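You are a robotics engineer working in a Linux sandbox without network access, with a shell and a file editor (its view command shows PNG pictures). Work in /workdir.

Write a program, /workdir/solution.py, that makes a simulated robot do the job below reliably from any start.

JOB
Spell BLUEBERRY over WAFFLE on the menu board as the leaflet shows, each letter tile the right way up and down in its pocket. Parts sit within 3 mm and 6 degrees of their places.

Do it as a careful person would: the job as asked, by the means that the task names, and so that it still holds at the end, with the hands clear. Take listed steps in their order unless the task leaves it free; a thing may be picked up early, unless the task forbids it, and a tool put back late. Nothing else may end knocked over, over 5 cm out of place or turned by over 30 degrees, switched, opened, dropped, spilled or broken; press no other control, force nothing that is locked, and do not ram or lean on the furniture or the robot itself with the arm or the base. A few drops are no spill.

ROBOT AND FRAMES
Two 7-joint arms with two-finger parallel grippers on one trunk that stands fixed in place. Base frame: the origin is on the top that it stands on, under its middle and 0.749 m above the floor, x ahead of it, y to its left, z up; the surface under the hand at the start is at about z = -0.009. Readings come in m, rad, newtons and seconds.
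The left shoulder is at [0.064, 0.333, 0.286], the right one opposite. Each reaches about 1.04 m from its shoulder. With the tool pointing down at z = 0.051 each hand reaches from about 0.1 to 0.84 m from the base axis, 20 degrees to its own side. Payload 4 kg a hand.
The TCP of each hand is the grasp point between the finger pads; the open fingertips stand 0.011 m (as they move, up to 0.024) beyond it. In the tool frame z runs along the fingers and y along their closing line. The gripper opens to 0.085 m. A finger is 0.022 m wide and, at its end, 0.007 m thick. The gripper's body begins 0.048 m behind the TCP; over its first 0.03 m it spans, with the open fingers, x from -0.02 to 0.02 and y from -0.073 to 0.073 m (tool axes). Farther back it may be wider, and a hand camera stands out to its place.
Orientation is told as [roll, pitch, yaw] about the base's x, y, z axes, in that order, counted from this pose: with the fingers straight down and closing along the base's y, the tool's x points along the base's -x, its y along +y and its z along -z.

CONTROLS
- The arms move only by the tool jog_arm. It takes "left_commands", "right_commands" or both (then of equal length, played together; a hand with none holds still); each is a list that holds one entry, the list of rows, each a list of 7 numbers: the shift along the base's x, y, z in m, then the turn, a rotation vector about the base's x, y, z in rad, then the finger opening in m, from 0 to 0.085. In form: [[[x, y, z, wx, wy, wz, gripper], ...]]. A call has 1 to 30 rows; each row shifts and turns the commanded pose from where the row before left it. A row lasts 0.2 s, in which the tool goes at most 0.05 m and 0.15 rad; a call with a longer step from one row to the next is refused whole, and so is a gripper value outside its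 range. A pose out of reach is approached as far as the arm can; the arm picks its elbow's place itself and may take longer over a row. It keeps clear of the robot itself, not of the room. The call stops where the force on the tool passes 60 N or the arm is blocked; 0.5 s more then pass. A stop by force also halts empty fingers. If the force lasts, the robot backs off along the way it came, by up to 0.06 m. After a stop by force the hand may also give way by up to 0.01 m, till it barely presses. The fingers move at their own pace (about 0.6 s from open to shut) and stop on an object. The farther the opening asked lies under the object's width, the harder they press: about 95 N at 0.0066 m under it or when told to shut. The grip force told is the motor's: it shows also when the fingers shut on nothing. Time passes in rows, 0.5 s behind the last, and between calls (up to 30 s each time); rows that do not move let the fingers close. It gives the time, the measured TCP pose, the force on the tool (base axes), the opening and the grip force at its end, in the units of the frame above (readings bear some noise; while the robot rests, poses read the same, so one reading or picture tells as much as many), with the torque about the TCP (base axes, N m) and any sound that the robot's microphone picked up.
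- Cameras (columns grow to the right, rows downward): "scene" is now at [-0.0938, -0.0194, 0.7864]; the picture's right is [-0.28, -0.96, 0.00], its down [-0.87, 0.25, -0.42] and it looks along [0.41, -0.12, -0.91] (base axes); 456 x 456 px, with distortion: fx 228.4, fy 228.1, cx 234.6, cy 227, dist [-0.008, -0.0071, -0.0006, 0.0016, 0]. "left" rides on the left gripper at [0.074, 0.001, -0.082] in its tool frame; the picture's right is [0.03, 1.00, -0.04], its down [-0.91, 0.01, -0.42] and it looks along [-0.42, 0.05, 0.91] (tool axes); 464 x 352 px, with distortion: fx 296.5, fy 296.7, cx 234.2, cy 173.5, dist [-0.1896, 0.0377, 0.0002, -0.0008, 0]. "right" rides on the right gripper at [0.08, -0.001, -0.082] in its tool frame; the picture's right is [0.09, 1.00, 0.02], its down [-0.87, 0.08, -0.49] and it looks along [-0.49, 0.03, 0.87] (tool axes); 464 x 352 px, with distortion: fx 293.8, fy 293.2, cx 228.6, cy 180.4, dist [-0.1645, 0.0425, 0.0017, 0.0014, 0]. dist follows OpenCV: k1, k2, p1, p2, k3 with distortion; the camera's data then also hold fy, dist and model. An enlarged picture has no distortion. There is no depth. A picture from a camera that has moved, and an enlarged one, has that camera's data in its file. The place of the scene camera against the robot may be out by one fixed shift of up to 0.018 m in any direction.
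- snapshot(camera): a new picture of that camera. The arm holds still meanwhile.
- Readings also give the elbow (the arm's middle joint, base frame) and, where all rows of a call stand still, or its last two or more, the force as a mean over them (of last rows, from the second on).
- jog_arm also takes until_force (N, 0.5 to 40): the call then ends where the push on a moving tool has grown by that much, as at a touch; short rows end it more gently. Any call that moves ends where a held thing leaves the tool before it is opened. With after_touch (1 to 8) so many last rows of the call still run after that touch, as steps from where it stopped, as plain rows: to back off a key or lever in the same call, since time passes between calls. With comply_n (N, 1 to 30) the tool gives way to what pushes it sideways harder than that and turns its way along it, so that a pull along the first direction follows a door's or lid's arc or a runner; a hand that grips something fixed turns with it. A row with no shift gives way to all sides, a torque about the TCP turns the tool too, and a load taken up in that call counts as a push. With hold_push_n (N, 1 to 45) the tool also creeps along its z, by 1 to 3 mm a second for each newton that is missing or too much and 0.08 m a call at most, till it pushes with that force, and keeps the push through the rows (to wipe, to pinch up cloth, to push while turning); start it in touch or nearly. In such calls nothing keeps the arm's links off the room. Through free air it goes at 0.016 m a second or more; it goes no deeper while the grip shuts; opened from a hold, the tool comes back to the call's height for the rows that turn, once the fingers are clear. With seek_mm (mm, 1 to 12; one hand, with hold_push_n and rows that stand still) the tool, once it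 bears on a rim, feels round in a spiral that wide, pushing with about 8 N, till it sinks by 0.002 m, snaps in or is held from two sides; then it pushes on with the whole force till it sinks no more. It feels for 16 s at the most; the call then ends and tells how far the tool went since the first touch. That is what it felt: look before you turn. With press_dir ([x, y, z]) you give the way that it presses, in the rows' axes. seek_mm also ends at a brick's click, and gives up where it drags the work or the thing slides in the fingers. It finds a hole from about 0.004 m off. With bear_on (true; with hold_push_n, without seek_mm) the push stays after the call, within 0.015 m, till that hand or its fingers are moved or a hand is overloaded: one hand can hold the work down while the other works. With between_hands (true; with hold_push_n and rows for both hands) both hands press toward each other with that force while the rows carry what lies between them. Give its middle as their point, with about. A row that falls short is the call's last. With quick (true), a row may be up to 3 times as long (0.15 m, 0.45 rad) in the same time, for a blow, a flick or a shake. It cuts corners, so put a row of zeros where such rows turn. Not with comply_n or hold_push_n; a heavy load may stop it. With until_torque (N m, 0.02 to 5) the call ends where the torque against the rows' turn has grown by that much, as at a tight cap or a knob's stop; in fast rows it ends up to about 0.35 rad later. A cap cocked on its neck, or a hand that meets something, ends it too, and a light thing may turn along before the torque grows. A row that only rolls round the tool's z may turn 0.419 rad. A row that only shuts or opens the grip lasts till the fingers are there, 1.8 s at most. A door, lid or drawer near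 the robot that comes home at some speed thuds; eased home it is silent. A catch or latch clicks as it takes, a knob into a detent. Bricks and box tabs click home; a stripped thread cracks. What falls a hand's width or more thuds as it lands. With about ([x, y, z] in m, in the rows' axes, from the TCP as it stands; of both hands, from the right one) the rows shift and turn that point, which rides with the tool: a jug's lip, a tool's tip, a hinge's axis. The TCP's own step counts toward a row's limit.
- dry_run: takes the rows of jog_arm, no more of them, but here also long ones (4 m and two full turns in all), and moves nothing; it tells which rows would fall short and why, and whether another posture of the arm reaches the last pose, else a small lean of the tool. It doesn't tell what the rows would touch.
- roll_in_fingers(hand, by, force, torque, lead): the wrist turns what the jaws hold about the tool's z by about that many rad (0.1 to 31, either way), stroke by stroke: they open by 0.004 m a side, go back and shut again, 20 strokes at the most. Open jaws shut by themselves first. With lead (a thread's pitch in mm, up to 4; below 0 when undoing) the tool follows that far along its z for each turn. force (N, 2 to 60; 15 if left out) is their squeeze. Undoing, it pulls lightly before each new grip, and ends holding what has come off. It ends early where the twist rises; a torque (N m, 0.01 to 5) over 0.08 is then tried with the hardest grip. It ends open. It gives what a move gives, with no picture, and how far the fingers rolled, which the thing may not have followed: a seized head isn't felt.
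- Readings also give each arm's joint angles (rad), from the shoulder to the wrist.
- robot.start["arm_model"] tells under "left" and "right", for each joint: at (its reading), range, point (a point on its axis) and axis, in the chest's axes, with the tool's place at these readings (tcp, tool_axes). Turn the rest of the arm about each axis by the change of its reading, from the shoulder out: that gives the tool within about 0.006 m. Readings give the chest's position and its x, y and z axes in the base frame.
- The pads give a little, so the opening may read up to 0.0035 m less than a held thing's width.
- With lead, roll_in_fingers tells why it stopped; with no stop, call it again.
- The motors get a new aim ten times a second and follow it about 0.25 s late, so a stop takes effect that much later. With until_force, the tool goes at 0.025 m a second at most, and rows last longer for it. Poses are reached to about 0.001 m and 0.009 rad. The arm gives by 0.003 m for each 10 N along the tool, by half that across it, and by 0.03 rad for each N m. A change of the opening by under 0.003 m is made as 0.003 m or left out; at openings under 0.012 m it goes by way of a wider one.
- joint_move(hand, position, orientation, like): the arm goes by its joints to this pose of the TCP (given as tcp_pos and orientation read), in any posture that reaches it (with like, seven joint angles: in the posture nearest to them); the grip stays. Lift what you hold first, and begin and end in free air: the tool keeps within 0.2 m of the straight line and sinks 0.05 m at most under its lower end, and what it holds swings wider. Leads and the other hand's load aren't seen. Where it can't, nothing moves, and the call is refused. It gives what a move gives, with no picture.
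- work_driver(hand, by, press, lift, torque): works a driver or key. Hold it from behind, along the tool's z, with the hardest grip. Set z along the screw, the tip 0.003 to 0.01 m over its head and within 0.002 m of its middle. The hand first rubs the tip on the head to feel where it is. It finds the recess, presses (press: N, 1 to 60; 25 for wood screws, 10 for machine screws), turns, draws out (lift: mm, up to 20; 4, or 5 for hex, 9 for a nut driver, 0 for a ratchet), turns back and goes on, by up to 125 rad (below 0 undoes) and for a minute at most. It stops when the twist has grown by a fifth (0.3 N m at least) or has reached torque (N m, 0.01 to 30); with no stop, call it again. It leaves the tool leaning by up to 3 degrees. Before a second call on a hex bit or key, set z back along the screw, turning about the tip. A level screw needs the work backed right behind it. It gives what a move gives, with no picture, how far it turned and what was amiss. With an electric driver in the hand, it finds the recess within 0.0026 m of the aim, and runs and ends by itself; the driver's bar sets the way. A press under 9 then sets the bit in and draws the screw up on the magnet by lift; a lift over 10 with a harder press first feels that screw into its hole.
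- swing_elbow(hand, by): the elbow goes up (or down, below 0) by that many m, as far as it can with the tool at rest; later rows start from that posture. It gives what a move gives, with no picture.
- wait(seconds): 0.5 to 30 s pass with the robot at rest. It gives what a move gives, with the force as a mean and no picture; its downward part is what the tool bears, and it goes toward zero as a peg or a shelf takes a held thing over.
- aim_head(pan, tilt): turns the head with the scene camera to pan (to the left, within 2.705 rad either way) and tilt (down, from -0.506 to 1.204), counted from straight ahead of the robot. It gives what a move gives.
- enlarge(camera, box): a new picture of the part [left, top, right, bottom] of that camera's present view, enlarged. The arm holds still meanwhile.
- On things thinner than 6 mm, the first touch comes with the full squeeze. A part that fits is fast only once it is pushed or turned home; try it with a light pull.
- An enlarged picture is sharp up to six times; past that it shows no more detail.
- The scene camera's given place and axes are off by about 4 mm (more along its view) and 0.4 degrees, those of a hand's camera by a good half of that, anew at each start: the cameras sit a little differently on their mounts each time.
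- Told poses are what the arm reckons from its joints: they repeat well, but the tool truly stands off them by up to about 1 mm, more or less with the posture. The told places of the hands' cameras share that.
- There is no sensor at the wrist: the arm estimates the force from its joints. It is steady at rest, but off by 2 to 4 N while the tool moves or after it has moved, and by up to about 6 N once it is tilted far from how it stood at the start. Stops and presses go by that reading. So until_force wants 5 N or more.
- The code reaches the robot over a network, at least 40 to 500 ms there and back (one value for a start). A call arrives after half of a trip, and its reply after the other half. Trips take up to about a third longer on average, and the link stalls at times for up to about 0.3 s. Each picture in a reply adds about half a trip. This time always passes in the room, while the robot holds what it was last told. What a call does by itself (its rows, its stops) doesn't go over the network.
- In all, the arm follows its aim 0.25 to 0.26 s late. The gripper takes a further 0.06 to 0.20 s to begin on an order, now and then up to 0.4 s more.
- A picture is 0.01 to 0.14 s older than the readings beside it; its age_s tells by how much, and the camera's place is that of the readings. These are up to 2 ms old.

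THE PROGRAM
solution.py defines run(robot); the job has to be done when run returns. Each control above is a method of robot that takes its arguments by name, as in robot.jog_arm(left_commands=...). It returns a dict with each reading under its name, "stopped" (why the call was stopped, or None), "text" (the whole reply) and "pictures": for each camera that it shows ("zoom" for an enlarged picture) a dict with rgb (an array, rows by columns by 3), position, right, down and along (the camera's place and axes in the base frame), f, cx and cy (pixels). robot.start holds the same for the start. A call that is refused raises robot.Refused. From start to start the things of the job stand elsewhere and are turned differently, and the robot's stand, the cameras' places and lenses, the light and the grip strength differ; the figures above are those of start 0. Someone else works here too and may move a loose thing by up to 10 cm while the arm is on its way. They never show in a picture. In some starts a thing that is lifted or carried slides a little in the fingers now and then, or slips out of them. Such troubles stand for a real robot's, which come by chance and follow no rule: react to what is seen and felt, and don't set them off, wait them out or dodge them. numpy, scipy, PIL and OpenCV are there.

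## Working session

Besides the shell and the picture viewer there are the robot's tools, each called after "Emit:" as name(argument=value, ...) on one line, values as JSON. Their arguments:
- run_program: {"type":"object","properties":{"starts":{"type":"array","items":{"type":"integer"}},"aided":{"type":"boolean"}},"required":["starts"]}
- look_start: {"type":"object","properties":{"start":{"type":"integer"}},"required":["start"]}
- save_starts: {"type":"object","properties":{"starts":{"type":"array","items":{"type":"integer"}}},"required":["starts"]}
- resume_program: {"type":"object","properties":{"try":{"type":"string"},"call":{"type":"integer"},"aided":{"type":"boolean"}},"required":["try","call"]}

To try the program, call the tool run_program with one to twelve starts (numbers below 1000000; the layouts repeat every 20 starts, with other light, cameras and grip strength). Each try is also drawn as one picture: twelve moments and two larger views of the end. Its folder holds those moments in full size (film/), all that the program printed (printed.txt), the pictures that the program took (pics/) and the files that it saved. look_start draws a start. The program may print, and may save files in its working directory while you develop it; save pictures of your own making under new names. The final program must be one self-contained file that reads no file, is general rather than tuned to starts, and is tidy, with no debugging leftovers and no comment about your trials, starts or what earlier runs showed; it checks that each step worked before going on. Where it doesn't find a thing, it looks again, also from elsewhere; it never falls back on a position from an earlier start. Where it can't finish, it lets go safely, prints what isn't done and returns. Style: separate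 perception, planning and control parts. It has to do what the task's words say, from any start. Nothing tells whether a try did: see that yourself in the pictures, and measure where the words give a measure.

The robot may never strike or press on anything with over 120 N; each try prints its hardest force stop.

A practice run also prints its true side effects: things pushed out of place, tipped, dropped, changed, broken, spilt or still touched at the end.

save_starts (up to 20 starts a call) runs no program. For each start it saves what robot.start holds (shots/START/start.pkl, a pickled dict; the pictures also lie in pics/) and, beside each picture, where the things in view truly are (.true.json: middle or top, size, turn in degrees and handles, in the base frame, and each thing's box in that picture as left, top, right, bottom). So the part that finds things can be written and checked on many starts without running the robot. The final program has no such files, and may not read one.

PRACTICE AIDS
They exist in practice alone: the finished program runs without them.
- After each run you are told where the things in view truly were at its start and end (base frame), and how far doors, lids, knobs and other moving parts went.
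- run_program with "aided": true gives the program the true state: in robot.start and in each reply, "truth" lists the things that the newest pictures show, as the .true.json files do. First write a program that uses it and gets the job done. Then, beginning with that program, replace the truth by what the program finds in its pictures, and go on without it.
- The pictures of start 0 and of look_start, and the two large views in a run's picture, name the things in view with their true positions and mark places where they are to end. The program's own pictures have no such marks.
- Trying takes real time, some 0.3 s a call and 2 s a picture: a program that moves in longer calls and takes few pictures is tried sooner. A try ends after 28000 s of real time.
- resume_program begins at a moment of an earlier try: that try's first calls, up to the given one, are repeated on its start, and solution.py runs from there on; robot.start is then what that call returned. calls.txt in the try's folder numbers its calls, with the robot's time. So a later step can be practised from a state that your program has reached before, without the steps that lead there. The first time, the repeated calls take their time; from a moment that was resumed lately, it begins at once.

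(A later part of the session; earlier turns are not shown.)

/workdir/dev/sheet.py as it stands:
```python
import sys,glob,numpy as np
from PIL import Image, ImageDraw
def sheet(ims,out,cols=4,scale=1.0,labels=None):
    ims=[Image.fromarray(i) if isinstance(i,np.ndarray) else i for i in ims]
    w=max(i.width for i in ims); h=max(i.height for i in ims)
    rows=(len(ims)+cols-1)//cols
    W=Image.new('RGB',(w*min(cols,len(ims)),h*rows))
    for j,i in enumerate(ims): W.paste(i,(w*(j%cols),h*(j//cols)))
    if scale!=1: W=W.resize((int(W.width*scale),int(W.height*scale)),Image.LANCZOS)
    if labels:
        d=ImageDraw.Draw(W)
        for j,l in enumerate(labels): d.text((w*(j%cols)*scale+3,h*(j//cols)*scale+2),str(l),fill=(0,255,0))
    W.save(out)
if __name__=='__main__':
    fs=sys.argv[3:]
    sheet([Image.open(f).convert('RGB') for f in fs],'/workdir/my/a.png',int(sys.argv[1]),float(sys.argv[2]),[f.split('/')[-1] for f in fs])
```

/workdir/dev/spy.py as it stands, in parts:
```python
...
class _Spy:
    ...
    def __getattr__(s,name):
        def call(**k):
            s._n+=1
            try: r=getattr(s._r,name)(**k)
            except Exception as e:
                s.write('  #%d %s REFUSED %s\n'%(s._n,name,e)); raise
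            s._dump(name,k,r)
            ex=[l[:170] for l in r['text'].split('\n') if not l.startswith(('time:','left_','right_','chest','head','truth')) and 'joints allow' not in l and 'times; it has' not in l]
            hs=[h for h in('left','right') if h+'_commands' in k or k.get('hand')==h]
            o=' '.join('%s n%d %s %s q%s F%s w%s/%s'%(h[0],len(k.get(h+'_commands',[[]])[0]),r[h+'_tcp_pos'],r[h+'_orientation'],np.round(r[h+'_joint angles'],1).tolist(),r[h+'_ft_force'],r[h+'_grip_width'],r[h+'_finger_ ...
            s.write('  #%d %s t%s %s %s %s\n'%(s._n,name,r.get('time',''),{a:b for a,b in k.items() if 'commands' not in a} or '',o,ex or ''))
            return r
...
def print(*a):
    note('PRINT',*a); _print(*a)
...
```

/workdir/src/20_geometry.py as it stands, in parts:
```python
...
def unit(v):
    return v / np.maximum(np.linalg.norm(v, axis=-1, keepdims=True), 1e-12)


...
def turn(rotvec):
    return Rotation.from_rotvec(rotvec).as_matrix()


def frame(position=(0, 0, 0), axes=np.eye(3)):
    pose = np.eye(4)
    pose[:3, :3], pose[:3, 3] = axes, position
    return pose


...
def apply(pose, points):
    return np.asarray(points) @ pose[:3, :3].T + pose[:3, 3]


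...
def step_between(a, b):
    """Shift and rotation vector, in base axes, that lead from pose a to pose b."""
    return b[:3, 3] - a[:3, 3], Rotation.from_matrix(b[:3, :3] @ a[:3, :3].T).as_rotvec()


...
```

```bash
cd /workdir; grep jog runs/008_start19/log.txt | sed 's/ F\[.*\/0.[0-9]//' | head -26 | cut -c1-200; grep -h "\['" runs/008_start*/log.txt | cut -c1-300; python3 dev/sheet.py 7 0.6 $(ls runs/008_start2/pics/*.png | grep -v 000_ | head -21)
```

```text
  #1 jog_arm t1.3  l n3 [0.5383,0.0729,0.36] [-0.002,-0.003,0.002] q[0.2,0.6,-0.6,0.9,0.3,1.7,2.4] 
  #2 jog_arm t2.5  r n2 [0.4443,-0.4432,0.3603] [-0.002,-0.003,0.002] q[0.6,0.3,1.2,1.5,-0.3,1.5,-2.5] 
  #3 jog_arm t9.4  l n30 [0.1251,0.6728,0.378] [0.003,0.006,-1.999] q[-1.0,0.1,0.5,1.6,-0.0,1.5,0.3] 
  #4 jog_arm t11.0  l n4 [0.0598,0.659,0.3797] [-0.002,0.005,-1.567] q[-1.0,0.0,0.6,1.6,-0.0,1.5,0.0] 
  #5 jog_arm t14.8  r n13 [0.0602,-0.6603,0.3805] [0.002,0.0,1.567] q[-1.3,0.0,0.3,1.6,-0.0,1.5,0.0] 
  #14 jog_arm t23.7  l n24 [0.3617,0.0242,0.341] [-0.002,0.0,2.354] q[0.4,0.3,-0.5,1.4,0.2,1.5,-0.2] 
  #16 jog_arm t25.6  l n4 [0.2703,0.1166,0.3395] [0.005,0.199,2.348] q[0.2,-0.2,-0.4,1.9,-0.1,1.2,0.2] 
  #18 jog_arm t30.4  l n18 [0.2929,0.0949,0.2004] [0.0,-0.002,-0.049] q[0.3,0.2,-0.5,2.0,0.2,0.9,2.2] 
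  #20 jog_arm t34.2  l n13 [0.2918,0.0948,0.2004] [0.002,0.0,1.552] q[0.6,0.2,-0.3,2.0,0.1,0.9,0.7] 
  #22 jog_arm t38.0  l n13 [0.2918,0.0948,0.2005] [0.002,0.004,-3.136] q[0.7,0.2,-0.1,2.0,0.0,0.9,-0.8] 
  #24 jog_arm t41.8  l n13 [0.2918,0.0947,0.2003] [-0.007,-0.003,-1.531] q[0.9,0.2,0.2,2.0,-0.0,0.9,-2.3] 
  #26 jog_arm t43.8  l n4 [0.2921,0.0953,0.1002] [0.0,0.35,-1.536] q[1.1,0.6,0.2,1.9,0.1,0.9,-2.6] 
  #28 jog_arm t47.5  l n13 [0.2918,0.0955,0.1003] [0.0,0.349,-3.131] q[1.2,0.4,0.1,2.4,0.9,0.3,-1.9] 
  #30 jog_arm t51.4  l n13 [0.2919,0.0964,0.0997] [0.004,0.351,1.548] q[0.9,0.4,0.5,2.4,2.0,-0.5,-1.0] 
  #32 jog_arm t55.1  l n13 [0.2913,0.0938,0.1002] [-0.004,0.349,-0.052] q[0.8,0.6,0.3,1.9,2.7,-1.0,-0.2] 
  #34 jog_arm t57.9  l n8 [0.2928,0.0953,0.0797] [0.0,0.0,0.784] q[1.2,0.5,0.6,2.2,2.6,-0.6,-1.0] 
  #36 jog_arm t64.2  l n23 [0.2927,0.096,0.0795] [0.002,0.002,-2.498] q[1.6,1.6,2.1,2.2,1.9,-2.0,-3.1] ['left hand out of reach, approached as far as the arm can: row 22 (row 22: joint 6, 7 at its end
  #38 jog_arm t65.9  l n8 [0.2919,0.0985,0.1901] [0.004,0.0,-2.499] q[1.6,1.4,2.3,2.1,2.1,-2.0,-3.1] ['left hand out of reach, approached as far as the arm can: row 3 (row 3: joint 6, 7 at its end (1 
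  #39 jog_arm t70.5  l n19 [0.0598,0.6602,0.3806] [-0.004,-0.004,-1.574] q[-0.3,0.5,1.9,1.6,2.7,-1.7,-2.5] 
  #40 jog_arm t73.8  r n9 [0.362,-0.6358,0.3401] [-0.002,0.002,2.353] q[-0.9,0.3,-0.1,1.4,0.0,1.4,-0.0] 
  #42 jog_arm t76.0  r n4 [0.2701,-0.5439,0.3404] [-0.002,0.201,2.351] q[-0.9,-0.2,-0.1,1.9,-0.0,1.2,0.0] 
  #44 jog_arm t80.8  r n18 [0.2924,-0.5639,0.1997] [0.001,0.003,-0.054] q[-0.9,0.2,-0.1,2.0,0.0,0.9,-2.4] 
  #46 jog_arm t85.3  r n13 [0.2926,-0.5651,0.1994] [0.005,-0.004,1.555] q[-1.1,0.2,-0.4,2.0,0.1,0.9,-0.9] 
  #48 jog_arm t89.1  r n13 [0.2921,-0.565,0.1998] [0.0,0.0,-3.133] q[-1.4,0.3,-0.7,2.0,0.2,0.9,0.6] 
  #50 jog_arm t92.9  r n13 [0.2918,-0.5648,0.2001] [0.0,0.002,-1.532] q[-1.7,0.4,-1.1,2.0,0.4,1.0,1.9] 
  #52 jog_arm t94.9  r n4 [0.2914,-0.5651,0.0991] [-0.005,0.347,-1.534] q[-1.6,0.8,-1.0,1.9,0.5,1.0,2.0] 
  #6 snapshot t {'camera': 'scene'}  ['taken']
  #15 snapshot t {'camera': 'left'}  ['taken']
  #17 snapshot t {'camera': 'left'}  ['taken']
  #19 snapshot t {'camera': 'left'}  ['taken']
  #21 snapshot t {'camera': 'left'}  ['taken']
  #23 snapshot t {'camera': 'left'}  ['taken']
  #25 snapshot t {'camera': 'left'}  ['taken']
  #27 snapshot t {'camera': 'left'}  ['taken']
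  #29 snapshot t {'camera': 'left'}  ['taken']
  #31 snapshot t {'camera': 'left'}  ['taken']
  #33 snapshot t {'camera': 'left'}  ['taken']
  #35 snapshot t {'camera': 'left'}  ['taken']
  #36 jog_arm t56.5  l n23 [0.2929,0.5625,0.0799] [0.005,0.005,-0.92] q[-0.0,1.6,2.1,2.2,1.9,-2.1,-3.1] F[0.4,1.0,0.9] w0.0851/0.1 ['left hand out of reach, approached as far as the arm can: row 22 (row 22: joint 6, 7 at its end (1 is at the shoulder); short by 0.001 m and 0.122 rad)']
  #37 snapshot t {'camera': 'left'}  ['taken']
  #38 jog_arm t58.0  l n8 [0.2912,0.5622,0.1808] [0.005,-0.003,-0.927] q[-0.0,1.4,2.3,2.1,2.1,-2.0,-3.1] F[-0.2,0.3,-0.7] w0.0851/0.1 ['left hand out of reach, approached as far as the arm can: row 3 (row 3: joint 6, 7 at its end (1 is at the shoulder); short by 0.02 m and 0.0 rad)']
  #41 snapshot t {'camera': 'right'}  ['taken']
  #43 snapshot t {'camera': 'right'}  ['taken']
  #45 snapshot t {'camera': 'right'}  ['taken']
  #47 snapshot t {'camera': 'right'}  ['taken']
  #49 snapshot t {'camera': 'right'}  ['taken']
  #51 snapshot t {'camera': 'right'}  ['taken']
  #53 snapshot t {'camera': 'right'}  ['taken']
  #55 snapshot t {'camera': 'right'}  ['taken']
  #57 snapshot t {'camera': 'right'}  ['taken']
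  #59 snapshot t {'camera': 'right'}  ['taken']
  #61 snapshot t {'camera': 'right'}  ['taken']
  #62 jog_arm t104.2  r n23 [0.2929,-0.0979,0.0804] [0.002,-0.002,-0.921] q[0.1,1.7,-2.1,2.2,-1.8,-2.0,3.1] F[1.4,0.0,0.7] w0.0851/0.2 ['right hand out of reach, approached as far as the arm can: row 22 (row 22: joint 6, 7 at its end (1 is at the shoulder); short by 0.001 m and 0.122 rad)']
  #63 snapshot t {'camera': 'right'}  ['taken']
  #64 jog_arm t105.7  r n8 [0.2912,-0.0975,0.1807] [0.004,-0.004,-0.923] q[0.1,1.4,-2.2,2.1,-2.0,-2.0,3.1] F[2.6,1.2,1.0] w0.0851/0.0 ['right hand out of reach, approached as far as the arm can: row 3 (row 3: joint 6, 7 at its end (1 is at the shoulder); short by 0.02 m and 0.0 rad)']
  #6 snapshot t {'camera': 'scene'}  ['taken']
  #15 snapshot t {'camera': 'left'}  ['taken']
  #17 snapshot t {'camera': 'left'}  ['taken']
  #19 snapshot t {'camera': 'left'}  ['taken']
  #21 snapshot t {'camera': 'left'}  ['taken']
  #23 snapshot t {'camera': 'left'}  ['taken']
  #25 snapshot t {'camera': 'left'}  ['taken']
  #27 snapshot t {'camera': 'left'}  ['taken']
  #29 snapshot t {'camera': 'left'}  ['taken']
  #31 snapshot t {'camera': 'left'}  ['taken']
  #33 snapshot t {'camera': 'left'}  ['taken']
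  #35 snapshot t {'camera': 'left'}  ['taken']
  #36 jog_arm t64.2  l n23 [0.2927,0.096,0.0795] [0.002,0.002,-2.498] q[1.6,1.6,2.1,2.2,1.9,-2.0,-3.1] F[-0.9,-0.8,0.9] w0.0851/0.1 ['left hand out of reach, approached as far as the arm can: row 22 (row 22: joint 6, 7 at its end (1 is at the shoulder); short by 0.001 m and 0.14 rad)']
  #37 snapshot t {'camera': 'left'}  ['taken']
  #38 jog_arm t65.9  l n8 [0.2919,0.0985,0.1901] [0.004,0.0,-2.499] q[1.6,1.4,2.3,2.1,2.1,-2.0,-3.1] F[0.1,1.3,-2.6] w0.0851/0.1 ['left hand out of reach, approached as far as the arm can: row 3 (row 3: joint 6, 7 at its end (1 is at the shoulder); short by 0.011 m and 0.0 rad)']
  #41 snapshot t {'camera': 'right'}  ['taken']
  #43 snapshot t {'camera': 'right'}  ['taken']
  #45 snapshot t {'camera': 'right'}  ['taken']
  #47 snapshot t {'camera': 'right'}  ['taken']
  #49 snapshot t {'camera': 'right'}  ['taken']
  #51 snapshot t {'camera': 'right'}  ['taken']
  #53 snapshot t {'camera': 'right'}  ['taken']
  #55 snapshot t {'camera': 'right'}  ['taken']
  #57 snapshot t {'camera': 'right'}  ['taken']
  #59 snapshot t {'camera': 'right'}  ['taken']
  #61 snapshot t {'camera': 'right'}  ['taken']
  #63 snapshot t {'camera': 'right'}  ['taken']
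  #6 snapshot t {'camera': 'scene'}  ['taken']
  #15 snapshot t {'camera': 'left'}  ['taken']
  #17 snapshot t {'camera': 'left'}  ['taken']
  #19 snapshot t {'camera': 'left'}  ['taken']
  #21 snapshot t {'camera': 'left'}  ['taken']
  #23 snapshot t {'camera': 'left'}  ['taken']
  #25 snapshot t {'camera': 'left'}  ['taken']
  #27 snapshot t {'camera': 'left'}  ['taken']
  #29 snapshot t {'camera': 'left'}  ['taken']
  #31 snapshot t {'camera': 'left'}  ['taken']
  #33 snapshot t {'camera': 'left'}  ['taken']
  #35 snapshot t {'camera': 'left'}  ['taken']
  #37 snapshot t {'camera': 'left'}  ['taken']
  #42 snapshot t {'camera': 'right'}  ['taken']
  #44 snapshot t {'camera': 'right'}  ['taken']
  #46 snapshot t {'camera': 'right'}  ['taken']
  #48 snapshot t {'camera': 'right'}  ['taken']
  #50 snapshot t {'camera': 'right'}  ['taken']
  #52 snapshot t {'camera': 'right'}  ['taken']
  #54 snapshot t {'camera': 'right'}  ['taken']
  #56 snapshot t {'camera': 'right'}  ['taken']
  #58 snapshot t {'camera': 'right'}  ['taken']
  #60 snapshot t {'camera': 'right'}  ['taken']
  #62 snapshot t {'camera': 'right'}  ['taken']
  #64 snapshot t {'camera': 'right'}  ['taken']
```

View /workdir/my/a.png

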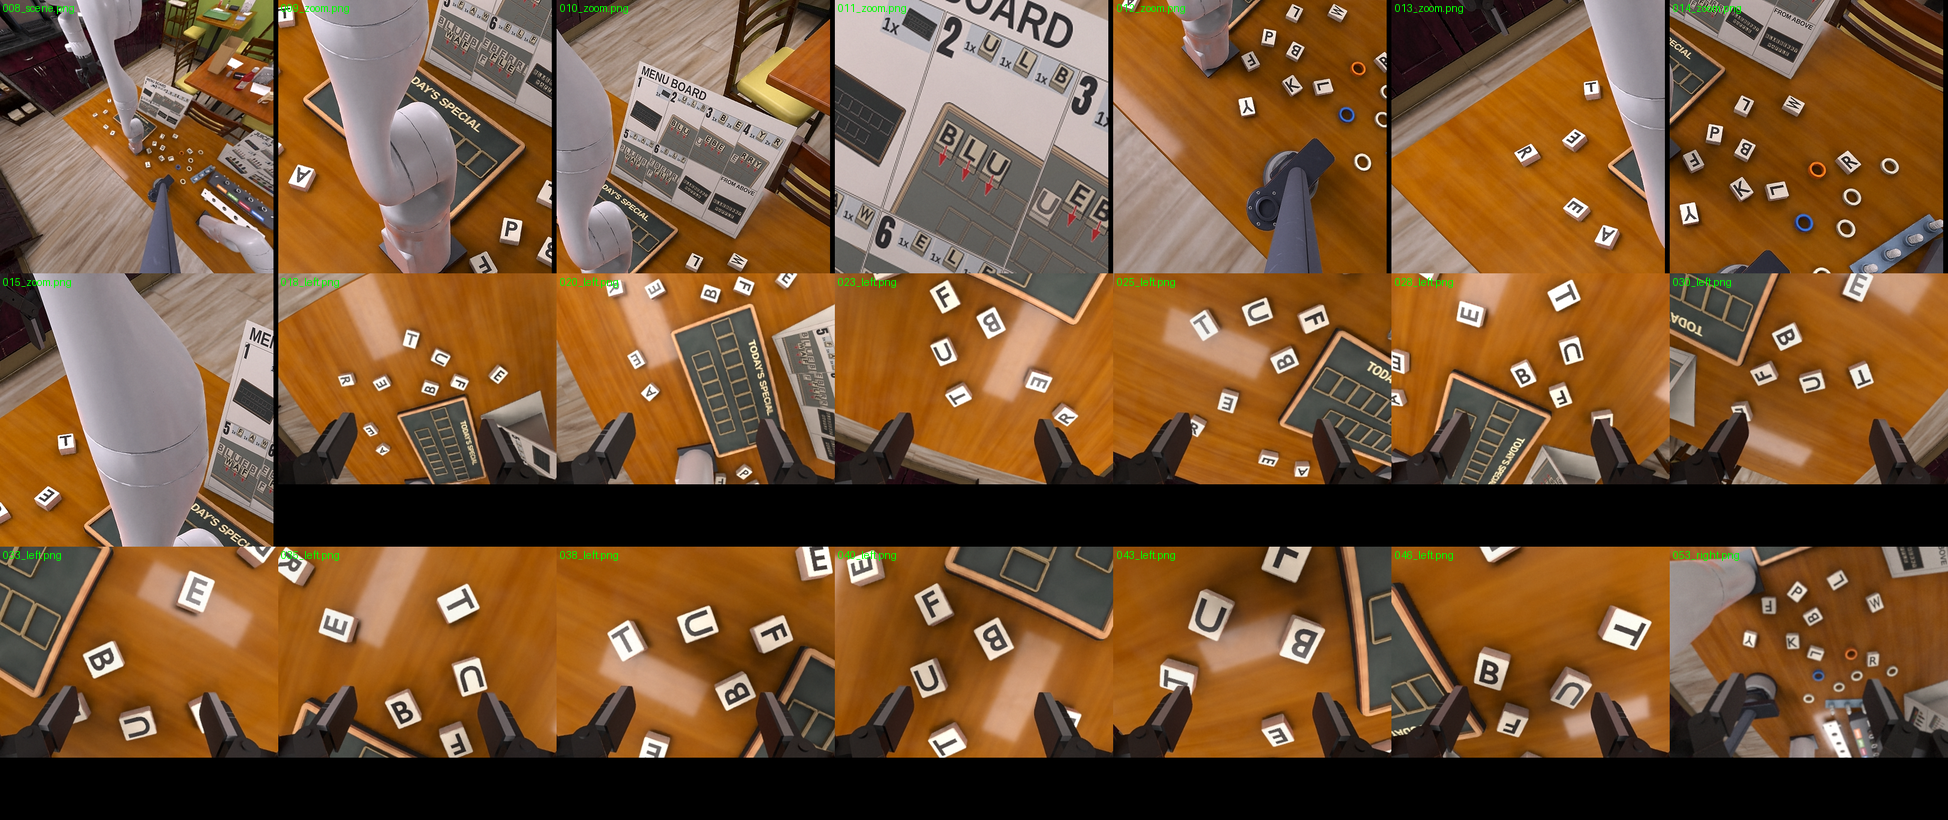

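```bash
cd /workdir && sed -i "s/'chest','head','truth'))/'chest','head','truth','taken','every row'))/" dev/spy.py && cat > dev/io_.py <<'EOF'
import pickle,cv2,numpy as np,glob,types
np.set_printoptions(suppress=True,linewidth=200,precision=4)
def calls(d):
    f=open(d+'/calls.pkl','rb'); out=[]
    while True:
        try: c=pickle.load(f)
        except (EOFError,pickle.UnpicklingError): return out
        for p in c[3]['pictures'].values(): p['rgb']=cv2.imdecode(p['rgb'],1)
        out.append(c)
def lib():
    m=types.ModuleType('sol')
    for f in sorted(glob.glob('/workdir/src/*.py')): exec(compile(open(f).read(),f,'exec'),m.__dict__)
    m.note=lambda *a:None
    return m
EOF
cat > dev/k1.py <<'EOF'
from io_ import *
S=lib(); globals().update({k:v for k,v in S.__dict__.items() if not k.startswith('__')})
def mk(m,chest):
    at=np.array(m['at']); P=np.array(m['point'])+chest; A=unit(np.array(m['axis'])); T0=frame(np.array(m['tcp'])+chest,np.array(m['tool_axes']).T)
    def fk(q):
        T=np.eye(4); ps=[];ax=[]; Rs=turn(A*(q-at)[:,None])
        for i in range(7):
            ps.append(apply(T,P[i])); ax.append(T[:3,:3]@A[i]); T=T@frame(P[i]-Rs[i]@P[i],Rs[i])
        T=T@T0; ps=np.array(ps); ax=np.array(ax)
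        return T,np.r_[np.cross(ax,T[:3,3]-ps).T,ax.T],ps
    return fk
import sys
for d in sys.argv[1:]:
    C=calls(d); st=C[0][3]; prev=st
    for n,name,k,r in C[1:]:
        if name!='jog_arm': continue
        h='left' if 'left_commands' in k else 'right'; fk=mk(st['arm_model'][h],np.array(st['chest position']))
        q=np.array(prev[h+'_joint angles']); T=fk(q)[0]
        for row in k[h+'_commands'][0]:
          for sub in range(2):
            T=frame(T[:3,3]+np.array(row[:3])/2,turn(np.array(row[3:6])/2)@T[:3,:3])
            for it in range(3):
                Tq,J,_=fk(q); e=np.concatenate(step_between(Tq,T)); q=q+J.T@np.linalg.solve(J@J.T+1e-5*np.eye(6),e)
        qt=np.array(r[h+'_joint angles']); print(n,h[0],len(k[h+'_commands'][0]),qt.round(2),(q-qt).round(2)); prev=r
EOF
cd dev; python3 k1.py ../runs/008_start2 | head -40
```

```text
1 l 3 [-0.33  0.41  0.45  1.2  -0.18  1.57 -2.39] [-0.   -0.   -0.01 -0.    0.   -0.   -0.  ]
2 r 4 [ 0.8   0.36 -0.02  1.25  0.01  1.54  2.32] [ 0.01  0.    0.02  0.   -0.01  0.    0.01]
3 l 12 [-1.44  0.03  0.15  1.59 -0.01  1.52  0.01] [ 0.36 -0.01  0.37  0.01 -0.   -0.    0.01]
4 r 30 [-0.26  0.09  1.23  1.59 -0.09  1.52  0.35] [ 0.01  0.    0.01 -0.   -0.    0.    0.  ]
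5 r 4 [-0.32  0.03  1.32  1.62 -0.03  1.52  0.07] [ 0.01  0.    0.02 -0.   -0.    0.    0.  ]
14 l 8 [-1.28  0.76  0.1   0.61 -0.07  1.77  0.04] [-0.01  0.   -0.03 -0.    0.02  0.   -0.01]
16 l 8 [-1.26 -0.17  0.05  1.92  0.    1.19  0.  ] [ 0.03 -0.    0.02  0.    0.01 -0.   -0.01]
18 l 18 [-1.38  0.55 -0.12  1.47  0.06  1.13  2.34] [ 0.01 -0.    0.01  0.   -0.   -0.    0.01]
20 l 12 [-1.14  0.55  0.27  1.49 -0.15  1.13  0.93] [-0. -0.  0. -0. -0.  0.  0.]
22 l 13 [-0.91  0.6   0.66  1.5  -0.39  1.18 -0.47] [ 0.01  0.    0.01  0.   -0.   -0.   -0.  ]
24 l 13 [-0.7   0.73  1.08  1.5  -0.65  1.31 -1.86] [-0.01 -0.01 -0.01 -0.    0.01 -0.01 -0.  ]
26 l 4 [-0.7   1.06  1.04  1.31 -0.57  1.41 -2.02] [ 0.   -0.    0.    0.   -0.01  0.    0.01]
28 l 13 [-0.68  0.66  0.67  1.88 -0.24  0.51 -0.71] [-0.   -0.   -0.    0.01 -0.01 -0.02  0.01]
30 l 13 [-1.84  0.67 -0.52  1.85  0.06  0.49  0.89] [ 0.01 -0.    0.    0.01  0.   -0.01 -0.01]
32 l 13 [-1.83  1.03 -0.86  1.27  0.45  1.34  2.13] [-0.    0.   -0.01 -0.    0.02  0.01 -0.01]
34 l 8 [-1.63  0.78 -0.53  1.61  0.48  0.88  1.17] [ 0.   -0.    0.01  0.   -0.01 -0.    0.01]
36 l 23 [-1.12  0.71  0.31  1.64 -0.28  0.82 -1.33] [ 0.    0.   -0.   -0.01  0.01  0.02 -0.01]
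38 l 8 [-1.09  0.46  0.39  1.11 -0.17  1.6  -1.44] [ 0.  0.  0. -0. -0.  0. -0.]
39 l 10 [-1.3   0.03  0.29  1.6  -0.01  1.51  0.02] [-0.02  0.   -0.03 -0.    0.    0.   -0.01]
40 r 30 [ 0.89  0.58  0.54  0.97 -0.29  1.66  0.18] [-0.02 -0.01 -0.05  0.    0.03 -0.01 -0.01]
41 r 10 [ 1.4   0.77  0.34  0.62 -0.24  1.78  0.09] [ 0.01  0.    0.03  0.   -0.02  0.    0.01]
43 r 8 [ 1.68 -0.19  0.3   1.94  0.08  1.18 -0.09] [-0.02  0.01 -0.02 -0.01 -0.01  0.01  0.01]
45 r 18 [ 1.63  0.57  0.53  1.49 -0.3   1.16 -2.14] [ 0.01  0.    0.01  0.   -0.    0.    0.01]
47 r 13 [ 1.38  0.54  0.13  1.48 -0.08  1.13 -0.73] [ 0.   -0.    0.    0.    0.01 -0.   -0.01]
49 r 13 [ 1.14  0.56 -0.26  1.48  0.15  1.12  0.68] [-0.    0.   -0.   -0.01 -0.    0.01  0.  ]
51 r 13 [ 0.92  0.63 -0.65  1.46  0.4   1.18  2.07] [-0.01  0.   -0.01 -0.    0.   -0.    0.  ]
53 r 4 [ 0.86  0.97 -0.68  1.27  0.3   1.31  2.23] [ 0.01 -0.    0.01 -0.   -0.    0.    0.  ]
55 r 13 [ 0.87  0.63 -0.37  1.85 -0.16  0.49  1.09] [ 0.01 -0.01  0.01  0.01 -0.   -0.01 -0.  ]
57 r 13 [ 2.02  0.71  0.81  1.89 -0.45  0.52 -0.52] [-0.01 -0.   -0.01 -0.    0.01 -0.   -0.01]
59 r 13 [ 1.78  0.94  0.71  1.31 -0.31  1.31 -2.22] [ 0.17  0.19  0.48  0.   -0.39  0.17  0.28]
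61 r 8 [ 1.52  0.72  0.35  1.64 -0.3   0.84 -1.31] [ 0.    0.    0.01 -0.   -0.01  0.    0.01]
63 r 23 [ 1.    0.77 -0.5   1.62  0.45  0.87  1.2 ] [ 0.    0.   -0.   -0.   -0.    0.01  0.  ]
65 r 8 [ 0.98  0.52 -0.62  1.08  0.3   1.62  1.35] [ 0.01 -0.    0.01 -0.   -0.01 -0.    0.01]
66 r 30 [-0.76  0.06  0.69  1.58 -0.04  1.52  0.16] [-0.01 -0.01 -0.02  0.    0.01 -0.01 -0.01]
67 r 3 [-0.84  0.03  0.77  1.6  -0.02  1.52  0.04] [-0.  0. -0.  0. -0.  0.  0.]
```

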